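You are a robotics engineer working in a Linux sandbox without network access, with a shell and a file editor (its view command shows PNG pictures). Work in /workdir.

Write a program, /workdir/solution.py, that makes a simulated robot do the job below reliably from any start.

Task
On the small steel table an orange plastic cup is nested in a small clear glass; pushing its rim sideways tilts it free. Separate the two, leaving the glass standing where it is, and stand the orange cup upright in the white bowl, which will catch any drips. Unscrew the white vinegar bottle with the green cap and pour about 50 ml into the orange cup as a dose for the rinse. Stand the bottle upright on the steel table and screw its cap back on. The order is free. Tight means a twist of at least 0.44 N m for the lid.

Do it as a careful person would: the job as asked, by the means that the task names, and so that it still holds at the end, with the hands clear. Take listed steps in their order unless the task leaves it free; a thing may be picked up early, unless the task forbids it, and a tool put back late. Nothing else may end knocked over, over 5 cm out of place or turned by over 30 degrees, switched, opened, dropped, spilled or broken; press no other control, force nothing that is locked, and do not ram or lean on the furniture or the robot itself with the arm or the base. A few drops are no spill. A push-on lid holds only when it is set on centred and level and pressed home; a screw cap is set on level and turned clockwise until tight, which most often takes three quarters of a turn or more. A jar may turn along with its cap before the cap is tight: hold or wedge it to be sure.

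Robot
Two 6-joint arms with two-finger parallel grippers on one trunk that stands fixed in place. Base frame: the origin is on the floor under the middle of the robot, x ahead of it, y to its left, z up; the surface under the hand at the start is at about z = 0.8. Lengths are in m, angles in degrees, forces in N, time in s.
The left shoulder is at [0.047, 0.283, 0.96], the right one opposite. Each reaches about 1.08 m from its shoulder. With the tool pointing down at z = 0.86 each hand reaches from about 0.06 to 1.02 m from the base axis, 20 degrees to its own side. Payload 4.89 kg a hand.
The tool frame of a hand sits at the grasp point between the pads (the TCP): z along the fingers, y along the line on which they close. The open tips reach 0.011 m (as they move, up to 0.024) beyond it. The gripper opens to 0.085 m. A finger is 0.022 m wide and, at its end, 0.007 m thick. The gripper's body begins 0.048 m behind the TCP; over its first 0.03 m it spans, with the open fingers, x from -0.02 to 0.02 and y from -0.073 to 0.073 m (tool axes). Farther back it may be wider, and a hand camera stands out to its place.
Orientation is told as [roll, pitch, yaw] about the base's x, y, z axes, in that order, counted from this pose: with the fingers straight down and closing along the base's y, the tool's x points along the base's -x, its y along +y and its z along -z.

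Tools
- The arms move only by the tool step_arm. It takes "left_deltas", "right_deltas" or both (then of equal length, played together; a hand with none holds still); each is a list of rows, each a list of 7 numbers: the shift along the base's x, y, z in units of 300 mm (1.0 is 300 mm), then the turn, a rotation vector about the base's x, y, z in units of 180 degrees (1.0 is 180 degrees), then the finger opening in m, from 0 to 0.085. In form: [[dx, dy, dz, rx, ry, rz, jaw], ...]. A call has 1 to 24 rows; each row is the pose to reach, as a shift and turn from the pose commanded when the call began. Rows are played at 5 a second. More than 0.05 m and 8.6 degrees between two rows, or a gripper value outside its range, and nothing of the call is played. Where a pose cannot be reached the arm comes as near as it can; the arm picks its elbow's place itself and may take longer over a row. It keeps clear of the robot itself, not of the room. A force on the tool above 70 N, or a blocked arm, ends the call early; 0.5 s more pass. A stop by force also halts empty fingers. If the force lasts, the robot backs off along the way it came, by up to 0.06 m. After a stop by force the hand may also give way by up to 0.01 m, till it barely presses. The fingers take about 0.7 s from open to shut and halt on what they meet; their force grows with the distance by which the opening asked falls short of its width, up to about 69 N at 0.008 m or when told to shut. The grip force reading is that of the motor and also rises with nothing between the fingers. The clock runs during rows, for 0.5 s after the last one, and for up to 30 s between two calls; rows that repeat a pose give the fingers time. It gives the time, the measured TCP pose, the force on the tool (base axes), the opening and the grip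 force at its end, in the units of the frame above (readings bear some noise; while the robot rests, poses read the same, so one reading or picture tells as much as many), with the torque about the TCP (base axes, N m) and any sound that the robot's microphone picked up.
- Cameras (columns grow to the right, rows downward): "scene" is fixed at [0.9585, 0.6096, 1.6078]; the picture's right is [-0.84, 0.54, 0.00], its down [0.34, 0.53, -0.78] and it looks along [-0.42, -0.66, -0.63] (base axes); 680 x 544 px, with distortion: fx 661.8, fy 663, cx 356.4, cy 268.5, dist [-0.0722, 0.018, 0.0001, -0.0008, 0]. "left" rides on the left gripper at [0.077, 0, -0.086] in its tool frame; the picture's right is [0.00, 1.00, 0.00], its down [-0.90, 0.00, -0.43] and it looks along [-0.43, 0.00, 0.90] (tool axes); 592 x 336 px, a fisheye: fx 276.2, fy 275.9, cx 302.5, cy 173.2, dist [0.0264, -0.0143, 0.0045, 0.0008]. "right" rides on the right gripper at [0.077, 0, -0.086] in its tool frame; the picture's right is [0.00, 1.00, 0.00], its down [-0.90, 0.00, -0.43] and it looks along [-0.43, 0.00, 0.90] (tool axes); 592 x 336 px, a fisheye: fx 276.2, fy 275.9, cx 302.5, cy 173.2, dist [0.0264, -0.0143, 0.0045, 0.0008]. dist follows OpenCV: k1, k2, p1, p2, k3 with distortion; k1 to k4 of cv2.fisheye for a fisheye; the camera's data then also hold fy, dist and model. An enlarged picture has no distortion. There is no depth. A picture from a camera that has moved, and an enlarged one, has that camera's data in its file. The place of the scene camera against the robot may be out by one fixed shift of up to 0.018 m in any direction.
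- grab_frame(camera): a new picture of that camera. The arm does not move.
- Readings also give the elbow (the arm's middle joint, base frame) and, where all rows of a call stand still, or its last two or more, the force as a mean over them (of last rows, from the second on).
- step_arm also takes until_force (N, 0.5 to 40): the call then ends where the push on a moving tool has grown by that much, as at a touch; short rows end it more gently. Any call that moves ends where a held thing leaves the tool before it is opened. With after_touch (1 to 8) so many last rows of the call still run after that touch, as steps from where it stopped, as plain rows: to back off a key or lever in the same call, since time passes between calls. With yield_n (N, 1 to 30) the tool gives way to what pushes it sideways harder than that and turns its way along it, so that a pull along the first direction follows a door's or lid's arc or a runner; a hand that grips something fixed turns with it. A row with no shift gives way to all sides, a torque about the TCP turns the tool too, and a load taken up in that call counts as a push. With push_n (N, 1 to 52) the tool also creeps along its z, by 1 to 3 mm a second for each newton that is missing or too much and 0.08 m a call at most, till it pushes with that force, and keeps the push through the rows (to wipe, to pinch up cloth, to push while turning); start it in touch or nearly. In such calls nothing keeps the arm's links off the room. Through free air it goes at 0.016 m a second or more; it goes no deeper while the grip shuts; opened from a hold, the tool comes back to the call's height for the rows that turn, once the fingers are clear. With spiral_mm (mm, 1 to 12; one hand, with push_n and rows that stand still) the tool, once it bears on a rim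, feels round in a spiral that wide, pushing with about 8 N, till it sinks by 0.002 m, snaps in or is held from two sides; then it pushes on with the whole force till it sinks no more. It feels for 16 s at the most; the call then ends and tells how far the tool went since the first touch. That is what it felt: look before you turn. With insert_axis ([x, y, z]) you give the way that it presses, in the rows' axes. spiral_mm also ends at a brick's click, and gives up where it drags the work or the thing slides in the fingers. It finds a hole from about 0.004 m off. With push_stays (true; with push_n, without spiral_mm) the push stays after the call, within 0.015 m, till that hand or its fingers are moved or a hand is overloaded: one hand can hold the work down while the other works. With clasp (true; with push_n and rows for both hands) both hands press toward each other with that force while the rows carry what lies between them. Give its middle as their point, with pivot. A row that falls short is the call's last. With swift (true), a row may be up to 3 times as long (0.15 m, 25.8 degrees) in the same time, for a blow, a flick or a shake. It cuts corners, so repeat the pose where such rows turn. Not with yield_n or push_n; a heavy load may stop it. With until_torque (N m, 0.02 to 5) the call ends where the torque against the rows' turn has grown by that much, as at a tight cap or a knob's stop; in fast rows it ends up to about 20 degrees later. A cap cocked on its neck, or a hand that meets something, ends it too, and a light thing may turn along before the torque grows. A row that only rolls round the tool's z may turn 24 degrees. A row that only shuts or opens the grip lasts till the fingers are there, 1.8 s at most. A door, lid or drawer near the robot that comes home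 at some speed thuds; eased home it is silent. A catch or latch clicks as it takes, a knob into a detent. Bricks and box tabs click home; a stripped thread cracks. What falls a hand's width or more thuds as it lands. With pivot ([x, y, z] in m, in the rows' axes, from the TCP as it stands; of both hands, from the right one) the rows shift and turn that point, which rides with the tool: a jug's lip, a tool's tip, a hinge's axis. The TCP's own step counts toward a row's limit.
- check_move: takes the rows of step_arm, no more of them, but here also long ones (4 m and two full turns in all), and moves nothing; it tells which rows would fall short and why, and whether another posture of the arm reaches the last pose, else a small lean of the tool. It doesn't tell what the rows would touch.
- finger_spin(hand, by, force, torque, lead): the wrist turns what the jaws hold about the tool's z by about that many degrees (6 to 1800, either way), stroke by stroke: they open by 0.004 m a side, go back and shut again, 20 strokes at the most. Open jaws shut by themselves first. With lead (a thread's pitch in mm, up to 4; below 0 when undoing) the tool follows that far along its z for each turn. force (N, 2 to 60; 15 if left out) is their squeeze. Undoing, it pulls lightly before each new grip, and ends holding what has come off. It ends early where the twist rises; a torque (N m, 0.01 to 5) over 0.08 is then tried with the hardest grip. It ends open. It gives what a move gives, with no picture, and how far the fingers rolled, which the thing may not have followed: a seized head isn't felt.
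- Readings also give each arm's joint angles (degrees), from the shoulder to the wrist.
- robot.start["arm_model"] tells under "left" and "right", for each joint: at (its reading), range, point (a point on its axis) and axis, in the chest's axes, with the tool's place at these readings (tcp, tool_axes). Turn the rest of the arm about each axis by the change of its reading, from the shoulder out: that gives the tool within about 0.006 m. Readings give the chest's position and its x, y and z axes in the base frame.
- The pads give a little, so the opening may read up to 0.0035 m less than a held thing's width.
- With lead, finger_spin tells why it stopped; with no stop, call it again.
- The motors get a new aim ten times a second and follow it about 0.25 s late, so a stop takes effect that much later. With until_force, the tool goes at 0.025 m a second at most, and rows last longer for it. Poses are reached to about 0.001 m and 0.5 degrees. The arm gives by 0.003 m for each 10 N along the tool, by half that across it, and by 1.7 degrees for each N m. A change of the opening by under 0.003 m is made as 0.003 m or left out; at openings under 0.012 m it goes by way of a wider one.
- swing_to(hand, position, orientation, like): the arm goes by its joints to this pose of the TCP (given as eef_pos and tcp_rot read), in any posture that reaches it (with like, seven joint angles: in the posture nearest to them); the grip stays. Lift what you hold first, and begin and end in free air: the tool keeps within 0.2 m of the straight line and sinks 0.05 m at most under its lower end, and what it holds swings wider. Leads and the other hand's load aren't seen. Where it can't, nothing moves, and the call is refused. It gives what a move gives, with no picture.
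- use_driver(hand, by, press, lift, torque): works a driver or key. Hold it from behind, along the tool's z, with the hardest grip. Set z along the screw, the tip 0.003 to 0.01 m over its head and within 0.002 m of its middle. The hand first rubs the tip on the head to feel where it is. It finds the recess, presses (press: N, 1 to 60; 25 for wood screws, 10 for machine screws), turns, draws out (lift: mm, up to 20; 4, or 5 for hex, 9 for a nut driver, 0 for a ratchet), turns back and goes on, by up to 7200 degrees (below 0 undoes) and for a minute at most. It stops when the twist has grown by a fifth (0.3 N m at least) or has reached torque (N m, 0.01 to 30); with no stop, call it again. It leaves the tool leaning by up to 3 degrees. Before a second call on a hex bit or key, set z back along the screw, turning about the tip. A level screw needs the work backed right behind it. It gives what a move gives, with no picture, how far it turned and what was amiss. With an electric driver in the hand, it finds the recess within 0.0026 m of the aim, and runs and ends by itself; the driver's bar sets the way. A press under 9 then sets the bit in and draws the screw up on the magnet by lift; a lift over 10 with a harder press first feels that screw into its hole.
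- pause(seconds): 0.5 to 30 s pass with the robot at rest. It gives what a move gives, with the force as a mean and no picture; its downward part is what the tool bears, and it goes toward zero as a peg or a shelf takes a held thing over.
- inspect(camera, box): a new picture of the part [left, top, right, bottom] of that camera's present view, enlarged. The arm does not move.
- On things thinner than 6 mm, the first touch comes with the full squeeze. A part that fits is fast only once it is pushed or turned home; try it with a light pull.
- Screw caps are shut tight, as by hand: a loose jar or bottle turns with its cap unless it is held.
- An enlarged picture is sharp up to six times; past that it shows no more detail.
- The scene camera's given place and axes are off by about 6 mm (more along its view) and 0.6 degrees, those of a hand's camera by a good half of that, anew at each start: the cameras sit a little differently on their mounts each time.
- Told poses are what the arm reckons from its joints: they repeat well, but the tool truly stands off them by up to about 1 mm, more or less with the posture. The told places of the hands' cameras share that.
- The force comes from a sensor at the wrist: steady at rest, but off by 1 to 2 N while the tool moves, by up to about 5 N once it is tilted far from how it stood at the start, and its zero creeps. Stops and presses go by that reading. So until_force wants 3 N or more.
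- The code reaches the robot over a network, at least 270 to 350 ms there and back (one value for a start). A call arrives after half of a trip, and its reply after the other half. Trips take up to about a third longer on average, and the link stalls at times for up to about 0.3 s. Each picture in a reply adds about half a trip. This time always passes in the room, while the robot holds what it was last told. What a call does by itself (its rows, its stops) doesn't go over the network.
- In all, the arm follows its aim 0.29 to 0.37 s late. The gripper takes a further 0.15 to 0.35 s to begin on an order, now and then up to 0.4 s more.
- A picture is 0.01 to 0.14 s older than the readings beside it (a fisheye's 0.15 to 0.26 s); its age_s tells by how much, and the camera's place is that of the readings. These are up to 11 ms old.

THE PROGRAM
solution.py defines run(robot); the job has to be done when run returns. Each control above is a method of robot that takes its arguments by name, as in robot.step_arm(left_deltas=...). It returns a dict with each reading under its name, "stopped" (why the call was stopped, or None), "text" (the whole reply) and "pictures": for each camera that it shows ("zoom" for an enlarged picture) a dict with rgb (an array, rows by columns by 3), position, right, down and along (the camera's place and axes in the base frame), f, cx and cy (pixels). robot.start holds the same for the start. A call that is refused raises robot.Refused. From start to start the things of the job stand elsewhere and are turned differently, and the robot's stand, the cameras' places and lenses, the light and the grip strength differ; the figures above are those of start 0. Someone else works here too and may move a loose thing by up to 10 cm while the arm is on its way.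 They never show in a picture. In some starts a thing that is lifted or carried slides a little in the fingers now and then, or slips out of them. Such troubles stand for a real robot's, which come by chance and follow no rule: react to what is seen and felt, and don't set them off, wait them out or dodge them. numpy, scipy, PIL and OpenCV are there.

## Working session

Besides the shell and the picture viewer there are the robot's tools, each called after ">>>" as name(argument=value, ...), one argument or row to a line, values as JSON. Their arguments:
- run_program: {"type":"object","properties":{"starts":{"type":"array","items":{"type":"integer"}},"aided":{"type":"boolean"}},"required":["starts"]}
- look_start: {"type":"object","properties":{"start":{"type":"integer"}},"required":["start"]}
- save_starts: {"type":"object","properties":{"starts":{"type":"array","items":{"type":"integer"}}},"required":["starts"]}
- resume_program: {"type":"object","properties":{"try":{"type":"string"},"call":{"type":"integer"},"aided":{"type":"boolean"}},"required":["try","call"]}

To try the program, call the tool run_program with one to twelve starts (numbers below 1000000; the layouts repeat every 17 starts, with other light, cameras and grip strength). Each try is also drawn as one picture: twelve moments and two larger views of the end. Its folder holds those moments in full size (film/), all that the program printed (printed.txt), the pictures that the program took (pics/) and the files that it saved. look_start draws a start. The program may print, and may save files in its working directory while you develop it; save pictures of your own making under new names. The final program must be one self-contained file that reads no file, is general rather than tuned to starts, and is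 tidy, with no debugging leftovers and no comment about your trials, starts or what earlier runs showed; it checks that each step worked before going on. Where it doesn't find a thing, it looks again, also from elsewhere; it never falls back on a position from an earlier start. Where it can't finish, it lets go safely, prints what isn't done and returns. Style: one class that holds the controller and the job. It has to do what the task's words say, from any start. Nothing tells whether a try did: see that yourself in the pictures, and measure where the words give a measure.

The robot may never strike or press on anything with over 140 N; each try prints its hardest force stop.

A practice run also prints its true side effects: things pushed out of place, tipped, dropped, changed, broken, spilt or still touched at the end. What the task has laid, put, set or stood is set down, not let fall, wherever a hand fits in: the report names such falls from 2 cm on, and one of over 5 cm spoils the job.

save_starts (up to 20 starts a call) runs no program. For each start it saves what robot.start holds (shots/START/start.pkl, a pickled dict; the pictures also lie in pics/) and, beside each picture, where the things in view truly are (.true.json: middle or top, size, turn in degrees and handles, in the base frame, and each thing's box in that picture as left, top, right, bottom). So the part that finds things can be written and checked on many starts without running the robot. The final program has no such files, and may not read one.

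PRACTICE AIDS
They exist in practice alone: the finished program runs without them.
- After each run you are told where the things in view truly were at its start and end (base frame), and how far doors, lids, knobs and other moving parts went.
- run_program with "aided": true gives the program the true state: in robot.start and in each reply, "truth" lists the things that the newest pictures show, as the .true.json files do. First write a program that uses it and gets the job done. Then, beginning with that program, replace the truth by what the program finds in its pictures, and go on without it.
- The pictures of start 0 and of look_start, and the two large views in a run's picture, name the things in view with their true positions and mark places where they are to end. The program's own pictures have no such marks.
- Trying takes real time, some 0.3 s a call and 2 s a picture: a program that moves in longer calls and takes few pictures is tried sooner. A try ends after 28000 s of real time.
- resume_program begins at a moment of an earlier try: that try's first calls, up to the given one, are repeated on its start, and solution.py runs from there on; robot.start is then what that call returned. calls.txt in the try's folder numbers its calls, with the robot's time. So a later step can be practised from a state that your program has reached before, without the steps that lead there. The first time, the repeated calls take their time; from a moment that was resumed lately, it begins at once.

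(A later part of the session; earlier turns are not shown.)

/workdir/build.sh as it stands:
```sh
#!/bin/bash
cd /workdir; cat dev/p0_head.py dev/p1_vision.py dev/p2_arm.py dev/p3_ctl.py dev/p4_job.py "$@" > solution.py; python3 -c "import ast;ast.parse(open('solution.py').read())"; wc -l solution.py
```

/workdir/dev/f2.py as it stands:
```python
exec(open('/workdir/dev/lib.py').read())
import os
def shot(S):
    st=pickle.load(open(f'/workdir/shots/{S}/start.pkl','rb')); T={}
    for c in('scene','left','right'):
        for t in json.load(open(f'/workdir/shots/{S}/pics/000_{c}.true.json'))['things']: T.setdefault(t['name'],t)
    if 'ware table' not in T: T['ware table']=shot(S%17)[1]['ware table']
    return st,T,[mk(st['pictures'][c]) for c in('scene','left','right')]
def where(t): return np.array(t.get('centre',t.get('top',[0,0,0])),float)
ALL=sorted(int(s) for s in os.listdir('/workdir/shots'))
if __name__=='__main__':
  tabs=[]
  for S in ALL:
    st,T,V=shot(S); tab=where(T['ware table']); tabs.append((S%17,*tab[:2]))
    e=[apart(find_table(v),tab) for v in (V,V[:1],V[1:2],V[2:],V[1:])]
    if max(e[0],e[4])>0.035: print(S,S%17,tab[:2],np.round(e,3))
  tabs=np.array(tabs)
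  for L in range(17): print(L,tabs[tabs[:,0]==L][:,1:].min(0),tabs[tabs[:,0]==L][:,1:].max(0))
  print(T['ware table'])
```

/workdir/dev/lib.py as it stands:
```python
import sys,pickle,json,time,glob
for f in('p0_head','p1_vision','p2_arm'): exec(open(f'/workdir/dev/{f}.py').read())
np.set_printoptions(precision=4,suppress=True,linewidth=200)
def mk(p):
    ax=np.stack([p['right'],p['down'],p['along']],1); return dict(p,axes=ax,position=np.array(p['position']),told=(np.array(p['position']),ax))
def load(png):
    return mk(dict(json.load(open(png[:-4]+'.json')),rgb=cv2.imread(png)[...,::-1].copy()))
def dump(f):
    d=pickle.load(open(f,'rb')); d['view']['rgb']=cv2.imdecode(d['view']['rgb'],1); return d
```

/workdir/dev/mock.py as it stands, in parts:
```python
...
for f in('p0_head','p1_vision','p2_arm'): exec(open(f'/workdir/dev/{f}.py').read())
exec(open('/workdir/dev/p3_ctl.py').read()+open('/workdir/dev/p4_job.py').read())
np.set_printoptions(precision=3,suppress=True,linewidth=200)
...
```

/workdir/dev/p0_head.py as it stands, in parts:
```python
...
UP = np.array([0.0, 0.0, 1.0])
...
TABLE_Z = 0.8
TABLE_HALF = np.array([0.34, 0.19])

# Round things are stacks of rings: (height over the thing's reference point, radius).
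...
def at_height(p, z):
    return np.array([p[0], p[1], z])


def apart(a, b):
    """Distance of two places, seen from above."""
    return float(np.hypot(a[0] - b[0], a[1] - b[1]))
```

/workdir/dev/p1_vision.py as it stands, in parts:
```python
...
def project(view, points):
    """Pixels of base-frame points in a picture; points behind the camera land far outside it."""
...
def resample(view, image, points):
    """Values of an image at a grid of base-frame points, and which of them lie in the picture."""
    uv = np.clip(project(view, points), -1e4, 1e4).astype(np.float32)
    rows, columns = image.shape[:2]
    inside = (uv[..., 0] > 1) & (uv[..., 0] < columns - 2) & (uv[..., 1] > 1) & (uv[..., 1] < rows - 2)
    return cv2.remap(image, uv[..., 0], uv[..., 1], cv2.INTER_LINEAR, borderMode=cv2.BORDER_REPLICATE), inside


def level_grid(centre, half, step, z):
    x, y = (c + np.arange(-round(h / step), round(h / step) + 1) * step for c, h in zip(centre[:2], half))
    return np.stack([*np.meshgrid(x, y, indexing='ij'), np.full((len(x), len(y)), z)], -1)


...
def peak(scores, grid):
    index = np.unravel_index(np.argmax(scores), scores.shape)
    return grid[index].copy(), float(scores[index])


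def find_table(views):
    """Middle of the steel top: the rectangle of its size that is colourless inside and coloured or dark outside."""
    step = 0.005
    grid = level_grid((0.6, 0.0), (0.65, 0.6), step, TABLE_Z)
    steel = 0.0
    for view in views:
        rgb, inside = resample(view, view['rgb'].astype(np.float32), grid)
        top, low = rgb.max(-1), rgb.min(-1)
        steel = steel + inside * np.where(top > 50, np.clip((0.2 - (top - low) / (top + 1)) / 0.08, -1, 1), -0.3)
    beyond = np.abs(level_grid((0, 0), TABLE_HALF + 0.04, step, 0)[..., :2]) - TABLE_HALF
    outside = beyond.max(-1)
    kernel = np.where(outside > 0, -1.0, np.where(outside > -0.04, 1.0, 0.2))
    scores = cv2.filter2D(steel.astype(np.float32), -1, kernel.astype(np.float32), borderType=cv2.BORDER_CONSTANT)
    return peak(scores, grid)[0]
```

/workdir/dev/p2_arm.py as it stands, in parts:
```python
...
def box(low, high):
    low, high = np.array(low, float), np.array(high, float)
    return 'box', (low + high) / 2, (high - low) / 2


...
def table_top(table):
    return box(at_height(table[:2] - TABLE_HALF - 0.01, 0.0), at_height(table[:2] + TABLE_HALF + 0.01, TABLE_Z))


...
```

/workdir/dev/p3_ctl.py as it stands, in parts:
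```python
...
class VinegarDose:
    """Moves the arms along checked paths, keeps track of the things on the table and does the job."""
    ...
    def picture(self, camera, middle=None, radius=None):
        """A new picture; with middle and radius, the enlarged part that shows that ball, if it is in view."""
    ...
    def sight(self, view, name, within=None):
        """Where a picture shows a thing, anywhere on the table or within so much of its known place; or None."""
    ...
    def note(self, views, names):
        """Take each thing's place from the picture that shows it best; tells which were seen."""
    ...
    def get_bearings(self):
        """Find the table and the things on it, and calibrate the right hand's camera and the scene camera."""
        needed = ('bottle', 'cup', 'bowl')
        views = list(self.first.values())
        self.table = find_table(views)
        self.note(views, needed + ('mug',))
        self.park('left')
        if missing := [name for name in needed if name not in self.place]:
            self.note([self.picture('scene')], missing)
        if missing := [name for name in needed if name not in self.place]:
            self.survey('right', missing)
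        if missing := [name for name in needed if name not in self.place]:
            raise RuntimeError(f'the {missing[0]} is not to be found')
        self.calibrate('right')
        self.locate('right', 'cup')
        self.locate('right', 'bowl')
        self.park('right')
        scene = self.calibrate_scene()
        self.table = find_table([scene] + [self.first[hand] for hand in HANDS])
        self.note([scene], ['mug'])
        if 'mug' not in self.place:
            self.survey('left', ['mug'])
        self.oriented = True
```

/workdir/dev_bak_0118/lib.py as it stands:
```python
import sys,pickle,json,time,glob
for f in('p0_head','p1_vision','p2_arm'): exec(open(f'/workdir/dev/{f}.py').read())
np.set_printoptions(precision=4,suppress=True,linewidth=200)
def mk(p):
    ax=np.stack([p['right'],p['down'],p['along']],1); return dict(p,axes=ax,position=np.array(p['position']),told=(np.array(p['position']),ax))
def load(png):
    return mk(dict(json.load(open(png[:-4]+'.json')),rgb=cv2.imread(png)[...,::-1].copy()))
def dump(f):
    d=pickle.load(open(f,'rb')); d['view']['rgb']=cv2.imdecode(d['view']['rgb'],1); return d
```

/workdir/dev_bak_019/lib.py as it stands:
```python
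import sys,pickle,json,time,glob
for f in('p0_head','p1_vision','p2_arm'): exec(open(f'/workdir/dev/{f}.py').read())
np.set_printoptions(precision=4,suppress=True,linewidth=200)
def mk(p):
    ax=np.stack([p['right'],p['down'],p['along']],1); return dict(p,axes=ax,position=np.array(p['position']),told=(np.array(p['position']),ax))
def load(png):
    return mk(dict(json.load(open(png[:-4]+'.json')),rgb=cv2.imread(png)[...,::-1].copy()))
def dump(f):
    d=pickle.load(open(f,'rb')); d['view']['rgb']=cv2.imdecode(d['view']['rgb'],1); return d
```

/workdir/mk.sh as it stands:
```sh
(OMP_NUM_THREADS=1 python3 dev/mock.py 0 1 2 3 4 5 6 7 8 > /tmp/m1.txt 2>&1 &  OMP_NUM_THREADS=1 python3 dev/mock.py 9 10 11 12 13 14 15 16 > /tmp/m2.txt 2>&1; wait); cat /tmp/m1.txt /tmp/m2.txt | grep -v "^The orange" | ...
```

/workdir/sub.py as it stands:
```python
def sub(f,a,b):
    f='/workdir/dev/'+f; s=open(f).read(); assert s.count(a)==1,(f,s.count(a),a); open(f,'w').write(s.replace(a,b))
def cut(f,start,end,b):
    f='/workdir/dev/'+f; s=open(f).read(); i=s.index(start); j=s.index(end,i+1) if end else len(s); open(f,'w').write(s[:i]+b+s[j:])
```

```bash
cd /workdir && python3 - <<'EOF'
from sub import *
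cut('p1_vision.py','def find_table(views):',None,'''def steel_masks(view, grid):
    """How far a level grid looks like bare steel, from -1 to 1, for each colour cast that the camera might have."""
    rgb, inside = resample(view, cv2.GaussianBlur(view['rgb'], (0, 0), 0.8).astype(np.float32), grid)
    red, green, blue = np.moveaxis(np.log(rgb + 4), -1, 0)
    for cast in np.linspace(-0.15, 0.3, 10):
        colourless = np.clip((0.14 - np.hypot(red - blue - cast, 2 * green - red - blue)) / 0.05, -1, 1)
        yield (inside * np.select([rgb.min(-1) > 235, rgb.max(-1) > 50], [1.0, colourless], -0.3)).astype(np.float32)


def find_table(views):
    """Middle of the steel top: the rectangle of its size that is colourless inside and coloured or dark outside."""
    step = 0.005
    grid = level_grid((0.6, 0.0), (0.65, 0.6), step, TABLE_Z)
    half = TABLE_HALF + TABLE_MARGIN
    outside = (np.abs(level_grid((0, 0), half + 0.04, step, 0)[..., :2]) - half).max(-1)
    kernel = np.select([outside > 0, outside > -0.04], [-1.0, 1.0], 0.2).astype(np.float32)
    scores = sum(np.max([cv2.filter2D(steel, -1, kernel, borderType=cv2.BORDER_CONSTANT)
                         for steel in steel_masks(view, grid)], axis=0) for view in views)
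    return peak(scores, grid)[0]
''')
sub('p0_head.py',"TABLE_HALF = np.array([0.34, 0.19])\n","TABLE_HALF = np.array([0.34, 0.19])   # of the part on which things stand\nTABLE_MARGIN = 0.02                   # from that part to the edges\n")
sub('p2_arm.py',"""    return box(at_height(table[:2] - TABLE_HALF - 0.01, 0.0), at_height(table[:2] + TABLE_HALF + 0.01, TABLE_Z))""",
"""    half = TABLE_HALF + TABLE_MARGIN
    return box(at_height(table[:2] - half, 0.0), at_height(table[:2] + half, TABLE_Z))""")
sub('p3_ctl.py',"""        views = list(self.first.values())
        self.table = find_table(views)
""","""        views = list(self.first.values())
        if self.table is not None:
            views += [self.picture(camera) for camera in self.first]
        self.table = find_table(views)
""")
EOF
cat > dev/f6.py <<'EOF'
__name__='x'
exec(open('/workdir/dev/f2.py').read())
exec(open('/workdir/dev/p3_ctl.py').read()+open('/workdir/dev/p4_job.py').read())
class B: pass
E=[];H=[]
for S in ALL[int(sys.argv[1])::2]:
    st,T,V=shot(S); T0=shot(S%17)[1]; b=B(); b.start=st; j=VinegarDose(b); V=list(j.first.values())
    j.table=find_table(V); j.note(V,('bottle','cup','bowl','mug')); e=[apart(j.table,where(T['ware table']))]
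    for n,t in(('bottle','cleaning vinegar bottle'),('cup','dosing cup'),('bowl','breakfast bowl'),('mug','breakfast cup')):
        t=T.get(t,T0.get(t)); e.append(np.nan if n not in j.place else apart(j.place[n],where(t)) if t else -1)
    E.append(e)
    if np.nanmax(e)>0.025 or np.isnan(e[:4]).any(): print(S,S%17,np.round(e,3))
    for v in V:
        s=j.sight(v,'bottle')
        if s:
            u=project(v,s['place']+0.005*UP).astype(int); hsv=cv2.cvtColor(cv2.GaussianBlur(v['rgb'],(0,0),1.5),cv2.COLOR_RGB2HSV)
            if 0<=u[0]<hsv.shape[1] and 0<=u[1]<hsv.shape[0]: H.append(hsv[u[1],u[0]])
E=np.array(E); print(np.nanpercentile(E,[50,90,100],axis=0).round(3),np.isnan(E).sum(0),len(E)); print(len(H),np.percentile(H,[0,2,50,98,100],axis=0).T)
EOF
(OMP_NUM_THREADS=1 python3 dev/f6.py 0 > /tmp/a.txt 2>&1 & OMP_NUM_THREADS=1 python3 dev/f6.py 1 > /tmp/b.txt 2>&1; wait); cat /tmp/a.txt /tmp/b.txt
```

```text
8 8 [ 0.005  0.001  0.025  0.001 -1.   ]
1015 12 [ 0.01   0.013  0.03   0.004 -1.   ]
1073 2 [ 0.016  0.03   0.005  0.005 -1.   ]
1101 13 [ 0.005  0.004  0.028  0.005 -1.   ]
[[ 0.007  0.004  0.006  0.004 -1.   ]
 [ 0.015  0.009  0.021  0.008 -1.   ]
 [ 0.018  0.03   0.03   0.016  0.024]] [0 0 0 0 0] 79
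211 [[  0.   30.   35.   38.8  41. ]
 [  0.   75.6 136.  160.  166. ]
 [  1.  142.4 188.  222.  254. ]]
13 13 [ 0.025  0.004  0.003  0.005 -1.   ]
1112 7 [ 0.005  0.004  0.03   0.005 -1.   ]
1126 4 [0.007 0.043 0.006 0.004 0.019]
[[ 0.005  0.004  0.005  0.004 -1.   ]
 [ 0.012  0.008  0.012  0.009 -1.   ]
 [ 0.025  0.043  0.03   0.014  0.019]] [0 0 0 0 0] 78
213 [[ 30.    32.    35.    39.    50.  ]
 [ 71.    92.24 136.   160.76 170.  ]
 [129.   151.24 186.   230.   253.  ]]
```

```bash
cd /workdir && cat > dev/f7.py <<'EOF'
__name__='x'
exec(open('/workdir/dev/f2.py').read())
R=[]
for S in ALL:
    st,T,V=shot(S); tab=where(T['ware table']); r=[S]
    for k,v in enumerate(V):
        g=level_grid(tab,TABLE_HALF-0.03,0.005,TABLE_Z); rgb,ins=resample(v,v['rgb'].astype(np.float32),g)
        m=ins&(rgb.max(-1)>60)&(rgb.max(-1)<235); l=np.log(rgb[m]+4) if m.sum()>200 else np.zeros((1,3))
        grey=cv2.cvtColor(v['rgb'],cv2.COLOR_RGB2GRAY).astype(np.float32)
        lap=cv2.Laplacian(grey,cv2.CV_32F)
        r+=[np.median(l[:,0]-l[:,2]),np.median(2*l[:,1]-l[:,0]-l[:,2]),np.median(grey),(v['rgb'].min(-1)>240).mean(),np.median(np.abs(lap)),np.percentile(np.abs(lap),99)]
    R.append(r)
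R=np.array(R); names=[c+'_'+n for c in('scene','left','right') for n in('warm','tint','bright','blown','noise','sharp')]
for k,n in enumerate(names):
    o=np.argsort(R[:,k+1]); print(n,round(np.median(R[:,k+1]),2),'low',[(int(R[i,0]),round(float(R[i,k+1]),2)) for i in o[:3]],'high',[(int(R[i,0]),round(float(R[i,k+1]),2)) for i in o[::-1][:3]])
EOF
python3 dev/f7.py; bash mk.sh | cut -c1-150
```

```text
scene_warm 0.06 low [(1026, -0.07), (1037, -0.06), (1131, -0.05)] high [(1085, 0.23), (917344, 0.21), (1128, 0.17)]
scene_tint -0.0 low [(1085, -0.07), (1068, -0.06), (1042, -0.05)] high [(1123, 0.06), (3, 0.05), (1064, 0.04)]
scene_bright 127.0 low [(1125, 92.0), (1103, 98.0), (1117, 98.0)] high [(1008, 178.0), (1080, 157.0), (1025, 154.0)]
scene_blown 0.01 low [(4, 0.0), (8, 0.0), (11, 0.0)] high [(1008, 0.11), (7, 0.08), (1108, 0.07)]
scene_noise 4.0 low [(1012, 2.0), (1016, 2.0), (1018, 2.0)] high [(10, 7.0), (1127, 6.0), (1128, 6.0)]
scene_sharp 88.0 low [(1027, 51.0), (1093, 51.0), (1117, 51.0)] high [(1057, 159.0), (1003, 157.0), (1007, 153.0)]
left_warm 0.06 low [(1116, -0.17), (1094, -0.14), (1045, -0.1)] high [(1034, 0.21), (1066, 0.21), (1082, 0.19)]
left_tint 0.0 low [(11, -0.07), (10, -0.05), (1059, -0.04)] high [(1116, 0.08), (1052, 0.05), (1123, 0.04)]
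left_bright 137.0 low [(1125, 101.0), (1111, 108.0), (1093, 113.0)] high [(0, 222.0), (1066, 188.0), (15, 180.0)]
left_blown 0.02 low [(7, 0.0), (10, 0.0), (13, 0.0)] high [(0, 0.23), (1101, 0.1), (1128, 0.09)]
left_noise 4.0 low [(6, 2.0), (13, 2.0), (1011, 2.0)] high [(1125, 6.0), (1118, 6.0), (1056, 6.0)]
left_sharp 72.0 low [(1073, 27.0), (1019, 28.0), (1054, 29.0)] high [(1101, 172.0), (4, 162.0), (1002, 154.0)]
right_warm 0.06 low [(1136, -0.11), (1091, -0.1), (1134, -0.08)] high [(1109, 0.31), (1039, 0.23), (1062, 0.22)]
right_tint -0.0 low [(1109, -0.08), (1053, -0.07), (1045, -0.05)] high [(1026, 0.05), (1080, 0.04), (1112, 0.04)]
right_bright 141.0 low [(1090, 89.0), (1110, 100.0), (1039, 104.0)] high [(1052, 172.0), (1007, 171.0), (1015, 170.0)]
right_blown 0.02 low [(6, 0.0), (7, 0.0), (5, 0.0)] high [(1017, 0.11), (1068, 0.09), (1038, 0.09)]
right_noise 3.0 low [(1, 2.0), (10, 2.0), (15, 2.0)] high [(1129, 6.0), (1076, 6.0), (1086, 6.0)]
right_sharp 64.0 low [(13, 27.0), (1022, 27.0), (1039, 28.0)] high [(1029, 158.0), (1036, 139.0), (1129, 138.0)]
0 ok | cup:l lean 0 w-1 az 10 dip 5 (1.3s) cap [ 0.137 -0.055] room 0.070 inset 0.134 to 75 az 5 | t 397 calls 210 cpu 4
1 ok | cup:l lean 0 w1 az -110 dip 5 (1.1s) cap [ 0.05  -0.135] room 0.070 inset 0.069 to 330 az -100 | t 385 calls 206 cpu 4
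2 ok | cup:l lean 0 w-1 az -50 dip 5 (0.8s) cap [0.134 0.167] room 0.049 inset 0.163 to 270 az -20 | t 395 calls 211 cpu 3
3 ok | cup:r lean 0 w-1 az -10 dip 5 (0.9s) cap [ 0.16  -0.133] room 0.054 inset 0.176 to 60 az -10 | t 394 calls 212 cpu 3
4 ok | cup:l lean 0 none w1 az -140 dip 5 (0.9s) MOVE [0.4  0.13] w1 az -140 dip 5 (0.9s) cap [ 0.2   -0.128] room 0.060 inset 0.153 to 285 az -145 | 
5 ok | cup:r lean 0 w-1 az -50 dip 5 (1.2s) cap [ 0.173 -0.027] room 0.044 inset 0.175 to 45 az -25 | t 394 calls 211 cpu 3
6 ok | cup:l lean 0 w1 az -140 dip 5 (1.0s) cap [ 0.199 -0.042] room 0.070 inset 0.128 to 150 az -140 | t 382 calls 206 cpu 4
7 ok | cup:r lean 0 w-1 az -30 dip 5 (1.0s) cap [0.182 0.011] room 0.057 inset 0.159 to 60 az -10 | t 403 calls 217 cpu 3
8 ok | cup:l lean 0 w1 az -140 dip 5 (0.8s) cap [ 0.267 -0.051] room 0.070 inset 0.169 to 300 az -130 | t 388 calls 209 cpu 3
9 ok | cup:l lean 0 w-1 az -10 dip 5 (1.1s) cap [0.143 0.158] room 0.058 inset 0.080 to 75 az 5 | t 406 calls 215 cpu 4
10 ok | cup:l lean 0 w1 az -130 dip 5 (0.9s) cap [-0.057 -0.126] room 0.070 inset 0.099 to 300 az -130 | t 384 calls 208 cpu 3
11 ok | cup:r lean 0 w1 az -140 dip 5 (1.2s) cap [ 0.069 -0.139] room 0.056 inset 0.177 to 135 az -155 | t 397 calls 208 cpu 4
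12 ok | cup:l lean 0 w1 az -130 dip 5 (1.0s) cap [ 0.16  -0.079] room 0.070 inset 0.062 to 285 az -145 | t 387 calls 207 cpu 3
13 ok | cup:r lean 0 w1 az -140 dip 5 (1.1s) cap [ 0.067 -0.149] room 0.070 inset 0.129 to 270 az -160 | t 384 calls 206 cpu 3
14 ok | cup:l lean 0 w1 az -130 dip 5 (1.2s) cap [-0.082 -0.099] room 0.070 inset 0.079 to 315 az -115 | t 383 calls 206 cpu 4
15 ok | cup:l lean 0 w1 az -130 dip 5 (1.5s) cap [ 0.165 -0.082] room 0.042 inset 0.186 to 300 az -130 | t 392 calls 210 cpu 4
16 ok | cup:l lean 0 w1 az -140 dip 5 (0.9s) cap [ 0.225 -0.008] room 0.070 inset 0.087 to 300 az -130 | t 385 calls 208 cpu 4
```

```bash
cd /workdir && cat dev/p9_log.py rep.sh endview.py && ./build.sh && cp solution.py solution_031.py
```

```text
# ---- dev logging
import time as _time, traceback as _tb
np.set_printoptions(precision=4, suppress=True, linewidth=220)
_N = dict(bottle='cleaning vinegar bottle', cup='dosing cup', bowl='breakfast bowl', mug='breakfast cup', cap='lid', glass='small glass')
_T0=_time.time()
RESUME = None
class Logged(VinegarDose):
    def __init__(s, robot):
        s.truth = {}; s.n = 0; s.depth = 0; s.upd(robot.start); super().__init__(robot)
    def upd(s, r):
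        for t in r.get('truth', []):
            if t['name'] == 'lid' and t['centre'][0] > 0.8 and abs(t['centre'][2] - 1.11) < 0.03: continue
            old = s.truth.get(t['name'])
            short = {v: k for k, v in _N.items()}.get(t['name'])
            if old is not None and short and 'centre' in t:
                busy = getattr(s, 'busy', {}).get(short, -1)
                if busy < old['n'] - 1 and (np.linalg.norm(np.subtract(old['centre'], t['centre'])) > 0.004 or abs(old['tilt'] - t['tilt']) > 5):
                    s.say('!! moved', short, old['centre'], t['centre'], 'tilt', t['tilt'], 'since call', old['n'])
            s.truth[t['name']] = t; t['n'] = s.n
    def say(s, *a): print(f"[{s.n} {getattr(s,'now',{}).get('time',0):.0f} r{_time.time()-_T0:.0f}]" + ' ' * s.depth, *a, flush=True)
    def call(s, control, **k):
        r = super().call(control, **k); s.n += 1
        s.busy = dict(getattr(s, 'busy', {}), **{n: s.n for n in list(s.held) + (['cap'] if 'bottle' in s.held and s.cap == 'on' else [])}); s.upd(r)
        if r.get('stopped') or r.get('heard'): s.say('  stop:' if not r.get('heard') and 'left the tool' not in str(r.get('stopped')) else '!! stop:', str(r.get('stopped'))[:100], '| heard:', r.get('heard'))
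        if control in ('finger_spin', 'check_move') or 'spiral_mm' in k: s.say('  ', control, {a: b for a, b in r.items() if not a.startswith(('left', 'right', 'chest')) and a not in ('text', 'truth', 'pictures', 'stopped')}, r[HELPER + '_eef_pos'], r[HELPER + '_width'], s.truth.get('lid', {}).get('centre'), '| rolled', r.get('fingers rolled'))
        return r
    def tr(s, name):
        t = s.truth.get(_N[name])
        return None if t is None or t['n'] < s.n - 1 else t
    def sight(s, view, name, within=None):
        f = super().sight(view, name, within)
        if s.n:
            t = s.truth.get(_N[name])
            s.say('  see', name, view['camera'], within, 'none' if f is None else f"{f['place']} sc {f['score']:.2f} dz {1000*(f['free'][2]-f['place'][2]):.1f}" + ('' if t is None else f" err {np.round((f['place']-t['centre'])[:2]*1000,1)}"))
        return f
    def picture(s, *a, **k):
        s.last = super().picture(*a, **k); return s.last
    def dump(s, tag, **k):
        import pickle
        v = dict(s.last); v['rgb'] = cv2.imencode('.png', v['rgb'])[1]
        pickle.dump(dict(view=v, truth={n: s.truth.get(m) for n, m in _N.items()}, n=s.n, now={a: b for a, b in s.now.items() if a not in ('pictures', 'truth')}, error=dict(s.error), place=dict(s.place), **k), open(f'd{s.n:03d}_{tag}.pkl', 'wb'))
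    def next_step(s):
        import pickle
        state = {k: v for k, v in s.__dict__.items() if k not in ('robot', 'now', 'last')}
        pickle.dump(state, open(f's{s.n:03d}.pkl', 'wb')); return super().next_step()
    def seen_in_hand(s, hand, name, mark):
        r = super().seen_in_hand(hand, name, mark); s.dump(name, pose=s.pose(hand), held=s.held[name], seen=r); return r
    def check_hold(s, hand, name):
        b = s.held[name][0]; super().check_hold(hand, name); r = s.held[name][0] - b; o, a = s.held[name]; p, R = s.pose(hand); t = s.tr(name)
        c = p + R @ (o + dict(cup=-0.035, bottle=0.104, cap=0)[name] * a)
        s.say('  hold', name, r if r is None else np.round(r * 1000, 1), f'w {s.width(hand):.4f}', np.round(o * 1000, 1), np.round(a, 3), f'tilt {np.degrees(np.arccos(min(1,(R@a)[2]))):.1f}',
              '' if t is None else f"err {np.round((c-t['centre'])*1000,1)} true tilt {t['tilt']} true in tool {np.round((t['centre']-p)@R*1000,1)}")
        if t is not None:
            now = (t['centre'] - p) @ R; was = s.__dict__.setdefault('was', {}).get(name)
            if was is not None and was[0] == s.takes and np.linalg.norm(now - was[1]) > 0.0022: s.say('!! slid', name, np.round((now - was[1]) * 1000, 1), 'tilt', t['tilt'])
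            s.was[name] = s.takes, now
        return r
    def take(s, *a, **k):
        s.takes = getattr(s, 'takes', 0) + 1; return super().take(*a, **k)
    def recover(s):
        s.say('!! recover'); super().recover(); s.picture('scene'); s.dump('recover')
        s.say('!! after', {k: (s.truth.get(m, {}).get('centre'), s.truth.get(m, {}).get('tilt'), s.truth.get(m, {}).get('n')) for k, m in _N.items() if k in ('cup', 'cap', 'bottle')})
    def fit_camera(s, camera, sightings, known=None):
        r = super().fit_camera(camera, sightings, known); s.say('  camera', camera, np.round(s.error[camera] * 1000, 1), f'miss {r*1000:.2f}'); return r
    def glass_stayed(s, lift):
        r = super().glass_stayed(lift); s.say('  glass stayed' if r else '!! glass came', lift); return r
    def glance(s, *names):
        b = dict(s.place); super().glance(*names)
        for n in names:
            if n in b and b[n] is not s.place[n]: s.say('!! glance moved', n, b[n], s.place[n])
    def plan_cup(s):
        s.say('  table', s.table, s.truth.get('ware table', {}).get('top')); return super().plan_cup()
    def gauge(s):
        r = super().gauge(); s.dump('gauge', tilt=s.tilt, ml=s.poured); s.say(f"  t {s.now['time']:.1f} tilt {s.tilt:.1f} ml {s.poured:.1f} fz {s.now[HOLDER+'_contact_force'][2]} mean {s.now.get(HOLDER+'_mean force')} true tilt {s.truth.get(_N['bottle'], {}).get('tilt')}")
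def _wrap(name):
    def f(s, *a, **k):
        s.say(name, *[x for x in a if isinstance(x, str)]); s.depth += 1
        try: return getattr(super(Logged, s), name)(*a, **k)
        except Exception as e: s.say('!! raised', repr(e)[:160]); raise
        finally: s.depth -= 1
    f.__name__ = name; setattr(Logged, name, f)
for _n in 'get_bearings calibrate locate survey stand_cup reach_cup take_cup take_bottle unscrew bring_bottle pour return_bottle seat_cap line_up_cap tighten let_go free_cup calibrate_scene flip_wrist lay_cap fetch_cap move_bottle grip_anew lift_bottle'.split():
    if hasattr(VinegarDose, _n): _wrap(_n)
def run(robot):
    if RESUME:
        import pickle
        job = Logged.__new__(Logged); job.__dict__.update(pickle.load(open(RESUME, 'rb'))); job.robot = robot; job.now = robot.start
    else: job = Logged(robot)
    try: job.work()
    except Exception as e: print('CRASH', repr(e), [(f.name, f.lineno) for f in _tb.extract_tb(e.__traceback__) if f.name != 'f'])
    print(' ' * 1900 + '|')
    print('END', job.to_do, f'poured {job.poured:.1f} t {job.now["time"]:.0f} calls {job.n} cpu {_time.process_time():.0f}')
#!/bin/bash
# rep.sh NNN : short report of a run
for d in /workdir/runs/$1_start*; do echo "== $(basename $d) $(tail -1 $d/printed.txt | cut -c1-150)"; grep -E '!!|CRASH|^[a-z ]+: ' $d/printed.txt | uniq | cut -c1-${2:-170} | head -${3:-10}; done
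import sys,glob,cv2,numpy as np,os
tiles=[]
for d in sorted(glob.glob(f'/workdir/runs/{sys.argv[1]}_start*')):
    # last enlarged picture that is mostly the orange cup
    best=None
    for f in sorted(glob.glob(d+'/pics/*_zoom.png'))[::-1]:
        im=cv2.imread(f); h=cv2.cvtColor(im,cv2.COLOR_BGR2HSV)
        if (((h[...,0]<14)|(h[...,0]>175))&(h[...,1]>140)).mean()>0.12: best=im; break
    a=cv2.resize(best,(240,240)); cv2.putText(a,d.split('start')[-1],(4,18),0,0.6,(0,255,255),2)
    e=cv2.imread(sorted(glob.glob(d+'/film/*'))[-1])
    tiles.append(np.hstack([a,cv2.resize(e,(300,240))]))
while len(tiles)%3: tiles.append(np.zeros_like(tiles[0]))
cv2.imwrite('/workdir/m.png',np.vstack([np.hstack(tiles[i:i+3]) for i in range(0,len(tiles),3)]))
1839 solution.py
```

```bash
cd /workdir && ./build.sh dev/p9_log.py
```

```text
1933 solution.py
```

>>> run_program(
  starts=[917344,1109,1039,1136,1116,1085,1090,1107,1125,1126,1073,1029],
  aided=true,
)

```text
start 917344: the program ran to its end; ended at 392 s after 228 calls; force stops 0; side effects: none; picture: runs/038_start917344/film.png
truly, at the start (base frame, m): dosing cup middle [0.74, -0.045, 0.843], turned 90.0 degrees; breakfast bowl middle [0.669, 0.105, 0.827], turned 104.0 degrees; cleaning vinegar bottle middle [0.496, -0.111, 0.904], turned -32.0 degrees; ware table top [0.6, 0.03, 0.8], turned 90.0 degrees; stud press lever middle [0.599, -0.38, 1.089], turned to -0.0 degrees (shut 0.0, open 19.0); lid middle [0.496, -0.111, 1.0], turned -32.0 degrees; press ram middle [0.64, -0.38, 0.991], slid to -0.0 (shut 0.0, open 0.042); apron strap middle [0.498, -0.375, 0.862], its own corners [[0.536, -0.509, 0.861], [0.544, -0.249, 0.861], [0.473, -0.243, 0.861], [0.464, -0.501, 0.862]],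 100% lying open; lid middle [0.89, -0.27, 1.11], turned -100.0 degrees; small glass middle [0.74, -0.045, 0.825], turned 90.0 degrees
truly, at the end (base frame, m): dosing cup middle [0.67, 0.107, 0.839], turned 105.0 degrees; breakfast bowl middle [0.669, 0.105, 0.827], turned 104.0 degrees; cleaning vinegar bottle middle [0.494, -0.11, 0.904], turned -44.0 degrees; ware table top [0.6, 0.03, 0.8], turned 90.0 degrees; stud press lever middle [0.599, -0.38, 1.089], turned to -0.0 degrees (shut 0.0, open 19.0); lid middle [0.494, -0.11, 1.001], turned -103.0 degrees; press ram middle [0.64, -0.38, 0.991], slid to -0.0 (shut 0.0, open 0.042); apron strap middle [0.498, -0.375, 0.862], its own corners [[0.536, -0.509, 0.861], [0.544, -0.249, 0.861], [0.473, -0.243, 0.861], [0.464, -0.501, 0.862]], 100% lying open
truly, parts that move: stud press lever turns from 0 (shut) to 19 (open) degrees: -0 at the start, -0 to -0 on the way, -0 at the end; press ram slides from 0 (shut) to 42 (open) mm: -0 at the start, -0 to -0 on the way, -0 at the end
s now the measured one'} [0.495, -0.1118, 1.0161] 0.0353 [0.495, -0.111, 1.004] | rolled None
[217 340 r2072] tighten
[220 372 r2267]    stop: the twist at the wrist rose to the torque asked for | heard: None
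[220 372 r2267]     finger_spin {'time': 372.4, 'fingers rolled': 255.0, 'strokes': 4} [0.4948, -0.1112, 1.0141] 0.0518 [0.495, -0.11, 1.001] | rolled 255.0
[222 375 r2288]    see bottle right 0.02 [ 0.494  -0.1103  1.    ] sc 0.99 dz -0.8 err [-1.  -0.3]
[222 375 r2288] let_go right
[223 378 r2305] let_go left
The orange cup holds about 51 ml.
                                                                                                                                                                                                                                                                                                                                                                                                                                                                                                                                                                                                                                                                                                                                                                                                                                                                                                                                                                                                                                                                                                                                                                                                                                                                                                                                                                                                                                                                                                                                                                                                                                                                                                                                                                                                                                                                                                                                                                            |
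END [] poured 51.3 t 391 calls 228 cpu 12

start 1109: the program ran to its end; ended at 505 s after 319 calls; force stops 0; side effects: none; picture: runs/038_start1109/film.png
truly, at the start (base frame, m): dosing cup middle [0.656, 0.07, 0.843], turned 90.0 degrees; breakfast bowl middle [0.453, -0.075, 0.827], turned 96.0 degrees; cleaning vinegar bottle middle [0.281, 0.167, 0.904], turned -78.0 degrees; ware table top [0.6, 0.08, 0.8], turned 90.0 degrees; stud press lever middle [0.599, -0.33, 1.089], turned to -0.0 degrees (shut 0.0, open 19.0); lid middle [0.281, 0.167, 1.0], turned -78.0 degrees; press ram middle [0.64, -0.33, 0.991], slid to -0.0 (shut 0.0, open 0.042); apron strap middle [0.498, -0.325, 0.862], its own corners [[0.536, -0.459, 0.861], [0.544, -0.199, 0.861], [0.473, -0.193, 0.861], [0.464, -0.451, 0.862]], 100% lying open
truly, at the end (base frame, m): dosing cup middle [0.656, 0.07, 0.843], turned 90.0 degrees; breakfast bowl middle [0.453, -0.075, 0.827], turned 96.0 degrees; cleaning vinegar bottle middle [0.281, 0.167, 0.904], turned -78.0 degrees; ware table top [0.6, 0.08, 0.8], turned 90.0 degrees; stud press lever middle [0.599, -0.33, 1.089], turned to -0.0 degrees (shut 0.0, open 19.0); lid middle [0.281, 0.167, 1.0], turned -78.0 degrees; press ram middle [0.64, -0.33, 0.991], slid to -0.0 (shut 0.0, open 0.042); apron strap middle [0.498, -0.325, 0.862], its own corners [[0.536, -0.459, 0.861], [0.544, -0.199, 0.861], [0.473, -0.193, 0.861], [0.464, -0.451, 0.862]], 100% lying open
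truly, parts that move: stud press lever turns from 0 (shut) to 19 (open) degrees: -0 at the start, -0 to -0 on the way, -0 at the end; press ram slides from 0 (shut) to 42 (open) mm: -0 at the start, -0 to -0 on the way, -0 at the end
 2.]
[317 499 r1390]   see bottle scene None [0.2648 0.1749 1.    ] sc 0.72 dz 64.1 err [-16.2   7.9]
[318 499 r1394] !! after {'bottle': ([0.281, 0.167, 0.904], 0, 318), 'cup': ([0.656, 0.07, 0.843], 0, 318), 'cap': ([0.281, 0.167, 1.0], 0, 318)}
[318 499 r1394] let_go right
[319 504 r1404] let_go left
The orange cup holds about 0 ml.
Not done: stand the orange cup in the bowl
Not done: pour the dose
Not done: stand the bottle up and screw its cap tight
                                                                                                                                                                                                                                                                                                                                                                                                                                                                                                                                                                                                                                                                                                                                                                                                                                                                                                                                                                                                                                                                                                                                                                                                                                                                                                                                                                                                                                                                                                                                                                                                                                                                                                                                                                         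                                                                                                                                                                                                   |
END ['stand the orange cup in the bowl', 'pour the dose', 'stand the bottle up and screw its cap tight'] poured 0.0 t 504 calls 319 cpu 21

start 1039: the program ran to its end; ended at 859 s after 419 calls; force stops 0; side effects: none; picture: runs/038_start1039/film.png
truly, at the start (base frame, m): dosing cup middle [0.74, 0.002, 0.843], turned 90.0 degrees; breakfast bowl middle [0.592, -0.169, 0.827], turned -157.0 degrees; cleaning vinegar bottle middle [0.362, -0.109, 0.904], turned -152.0 degrees; ware table top [0.6, -0.02, 0.8], turned 90.0 degrees; stud press lever middle [0.599, -0.43, 1.089], turned to -0.0 degrees (shut 0.0, open 19.0); lid middle [0.362, -0.109, 1.0], turned -152.0 degrees; press ram middle [0.64, -0.43, 0.991], slid to -0.0 (shut 0.0, open 0.042); apron strap middle [0.498, -0.425, 0.862], its own corners [[0.536, -0.559, 0.861], [0.544, -0.299, 0.861], [0.473, -0.293, 0.861], [0.464, -0.551, 0.862]], 100% lying open; lid middle [0.89, -0.32, 1.11], turned -100.0 degrees; softener bottle middle [0.89, -0.32, 0.989], turned -100.0 degrees
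truly, at the end (base frame, m): dosing cup middle [0.593, -0.168, 0.839], turned 76.0 degrees; breakfast bowl middle [0.592, -0.169, 0.827], turned -157.0 degrees; cleaning vinegar bottle middle [0.364, -0.113, 0.904], turned -155.0 degrees; ware table top [0.6, -0.02, 0.8], turned 90.0 degrees; stud press lever middle [0.599, -0.43, 1.089], turned to -0.0 degrees (shut 0.0, open 19.0); press ram middle [0.64, -0.43, 0.991], slid to -0.0 (shut 0.0, open 0.042); apron strap middle [0.498, -0.425, 0.862], its own corners [[0.536, -0.559, 0.861], [0.544, -0.299, 0.861], [0.473, -0.293, 0.861], [0.464, -0.551, 0.862]], 100% lying open
truly, parts that move: stud press lever turns from 0 (shut) to 19 (open) degrees: -0 at the start, -0 to -0 on the way, -0 at the end; press ram slides from 0 (shut) to 42 (open) mm: -0 at the start, -0 to -0 on the way, -0 at the end
): the held thing left the tool; the commanded pose is now the measured one
[408 833 r3534] !! recover
[413 842 r3560]   see cup scene None [ 0.593 -0.169  0.874] sc 0.73 dz 0.0 err [ 0. -1.]
[414 842 r3563] !! after {'bottle': ([0.364, -0.113, 0.904], 0, 414), 'cup': ([0.593, -0.168, 0.839], 0, 414), 'cap': ([0.496, 0.05, 0.811], 180, 414)}
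[414 842 r3563] let_go right
[415 847 r3578] let_go left
The orange cup holds about 0 ml.
Not done: pour the dose
Not done: stand the bottle up and screw its cap tight
                                                                                                                                                                                                                                                                                                                                                                                                                                                                                                                                                                                                                                                                                                                                                                                                                                                                                                                                                                                                                                                                                                                                                                                                                                                                                                                                                                                                                                                                                                                                                                                                                                                                                                                                                                                                                                                                                                                                                                            |
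END ['stand the bottle up and screw its cap tight'] poured 0.0 t 859 calls 419 cpu 22

start 1136: the program ran to its end; ended at 388 s after 214 calls; force stops 0; side effects: none; picture: runs/038_start1136/film.png
truly, at the start (base frame, m): dosing cup middle [0.74, 0.104, 0.843], turned 90.0 degrees; breakfast bowl middle [0.601, 0.055, 0.827], turned 54.0 degrees; cleaning vinegar bottle middle [0.448, 0.207, 0.904], turned 111.0 degrees; ware table top [0.6, 0.03, 0.8], turned 90.0 degrees; lid middle [0.448, 0.207, 1.0], turned 111.0 degrees; stud press lever middle [0.599, -0.38, 1.089], turned to -0.0 degrees (shut 0.0, open 19.0); press ram middle [0.64, -0.38, 0.991], slid to -0.0 (shut 0.0, open 0.042); apron strap middle [0.498, -0.375, 0.862], its own corners [[0.536, -0.509, 0.861], [0.544, -0.249, 0.861], [0.473, -0.243, 0.861], [0.464, -0.501, 0.862]], 100% lying open
truly, at the end (base frame, m): dosing cup middle [0.6, 0.055, 0.839], turned 75.0 degrees; breakfast bowl middle [0.601, 0.055, 0.827], turned 54.0 degrees; cleaning vinegar bottle middle [0.448, 0.209, 0.904], turned 103.0 degrees; ware table top [0.6, 0.03, 0.8], turned 90.0 degrees; lid middle [0.448, 0.21, 1.001], turned 103.0 degrees; stud press lever middle [0.599, -0.38, 1.089], turned to -0.0 degrees (shut 0.0, open 19.0); press ram middle [0.64, -0.38, 0.991], slid to -0.0 (shut 0.0, open 0.042); apron strap middle [0.498, -0.375, 0.862], its own corners [[0.536, -0.509, 0.861], [0.544, -0.249, 0.861], [0.473, -0.243, 0.861], [0.464, -0.501, 0.862]], 100% lying open
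truly, parts that move: stud press lever turns from 0 (shut) to 19 (open) degrees: -0 at the start, -0 to -0 on the way, -0 at the end; press ram slides from 0 (shut) to 42 (open) mm: -0 at the start, -0 to -0 on the way, -0 at the end
ose is now the measured one'} [0.4444, 0.2057, 1.0161] 0.0351 [0.445, 0.207, 1.004] | rolled None
[204 335 r2038] tighten
[207 368 r2228]    stop: the twist at the wrist rose to the torque asked for | heard: None
[207 368 r2228]     finger_spin {'time': 368.1, 'fingers rolled': 263.0, 'strokes': 4} [0.4458, 0.2066, 1.0127] 0.0516 [0.446, 0.208, 1.001] | rolled 263.0
[209 371 r2252]    see bottle right 0.02 [0.446  0.2072 1.    ] sc 0.99 dz -0.6 err [-1.  -1.8]
[209 371 r2252] let_go right
[210 376 r2274] let_go left
The orange cup holds about 54 ml.
                                                                                                                                                                                                                                                                                                                                                                                                                                                                                                                                                                                                                                                                                                                                                                                                                                                                                                                                                                                                                                                                                                                                                                                                                                                                                                                                                                                                                                                                                                                                                                                                                                                                        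                                                                                                                                                                                                                                                                                                    |
END [] poured 54.3 t 387 calls 214 cpu 11

start 1116: the program ran to its end; ended at 472 s after 256 calls; force stops 0; side effects: none; picture: runs/038_start1116/film.png
truly, at the start (base frame, m): dosing cup middle [0.78, -0.03, 0.843], turned 90.0 degrees; breakfast bowl middle [0.414, 0.079, 0.827], turned -58.0 degrees; cleaning vinegar bottle middle [0.583, 0.119, 0.904], turned -120.0 degrees; ware table top [0.6, -0.02, 0.8], turned 90.0 degrees; lid middle [0.583, 0.119, 1.0], turned -120.0 degrees; stud press lever middle [0.599, -0.43, 1.089], turned to -0.0 degrees (shut 0.0, open 19.0); press ram middle [0.64, -0.43, 0.991], slid to -0.0 (shut 0.0, open 0.042)
truly, at the end (base frame, m): dosing cup middle [0.411, 0.083, 0.839], turned 127.0 degrees; breakfast bowl middle [0.414, 0.079, 0.827], turned -58.0 degrees; cleaning vinegar bottle middle [0.58, 0.119, 0.904], turned -125.0 degrees; ware table top [0.6, -0.02, 0.8], turned 90.0 degrees; stud press lever middle [0.599, -0.43, 1.089], turned to -0.0 degrees (shut 0.0, open 19.0); lid middle [0.58, 0.119, 1.0], turned -32.0 degrees; press ram middle [0.64, -0.43, 0.991], slid to -0.0 (shut 0.0, open 0.042); apron strap middle [0.498, -0.425, 0.862], its own corners [[0.536, -0.559, 0.861], [0.544, -0.299, 0.861], [0.473, -0.293, 0.861], [0.464, -0.551, 0.862]], 100% lying open
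truly, parts that move: stud press lever turns from 0 (shut) to 19 (open) degrees: -0 at the start, -0 to -0 on the way, -0 at the end; press ram slides from 0 (shut) to 42 (open) mm: -0 at the start, -0 to -0 on the way, -0 at the end
ed pose is now the measured one'} [0.5778, 0.1174, 1.0158] 0.0353 [0.58, 0.119, 1.004] | rolled None
[246 419 r2391] tighten
[249 452 r2502]    stop: the twist at the wrist rose to the torque asked for | heard: None
[249 452 r2502]     finger_spin {'time': 451.9, 'fingers rolled': 257.0, 'strokes': 4} [0.5778, 0.1184, 1.0122] 0.0521 [0.58, 0.119, 1.0] | rolled 257.0
[251 455 r2515]    see bottle right 0.02 [0.5781 0.1185 1.    ] sc 1.00 dz -0.3 err [-1.9 -0.5]
[251 455 r2515] let_go right
[252 460 r2531] let_go left
The orange cup holds about 54 ml.
                                                                                                                                                                                                                                                                                                                                                                                                                                                                                                                                                                                                                                                                                                                                                                                                                                                                                                                                                                                                                                                                                                                                                                                                                                                                                                                                                                                                                                                                                                                                                                                                                                                                        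                                                                                                                                                                                                                                                                                                    |
END [] poured 54.3 t 471 calls 256 cpu 15

start 1085: the program ran to its end; ended at 374 s after 202 calls; force stops 0; side effects: none; picture: runs/038_start1085/film.png
truly, at the start (base frame, m): dosing cup middle [0.74, 0.104, 0.843], turned 90.0 degrees; breakfast bowl middle [0.601, 0.055, 0.827], turned 54.0 degrees; cleaning vinegar bottle middle [0.448, 0.207, 0.904], turned 111.0 degrees; ware table top [0.6, 0.03, 0.8], turned 90.0 degrees; lid middle [0.448, 0.207, 1.0], turned 111.0 degrees; stud press lever middle [0.599, -0.38, 1.089], turned to -0.0 degrees (shut 0.0, open 19.0)
truly, at the end (base frame, m): dosing cup middle [0.6, 0.055, 0.839], turned 75.0 degrees; breakfast bowl middle [0.601, 0.055, 0.827], turned 54.0 degrees; cleaning vinegar bottle middle [0.446, 0.208, 0.904], turned 110.0 degrees; ware table top [0.6, 0.03, 0.8], turned 90.0 degrees; lid middle [0.446, 0.208, 1.001], turned -157.0 degrees; stud press lever middle [0.599, -0.38, 1.089], turned to -0.0 degrees (shut 0.0, open 19.0); press ram middle [0.64, -0.38, 0.991], slid to -0.0 (shut 0.0, open 0.042); apron strap middle [0.498, -0.375, 0.862], its own corners [[0.536, -0.509, 0.861], [0.544, -0.249, 0.861], [0.473, -0.243, 0.861], [0.464, -0.501, 0.862]], 100% lying open
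truly, parts that move: stud press lever turns from 0 (shut) to 19 (open) degrees: -0 at the start, -0 to -0 on the way, -0 at the end; press ram slides from 0 (shut) to 42 (open) mm: -0 at the start, -0 to -0 on the way, -0 at the end
pose is now the measured one'} [0.4431, 0.206, 1.0114] 0.0347 [0.444, 0.207, 1.004] | rolled None
[192 323 r1783] tighten
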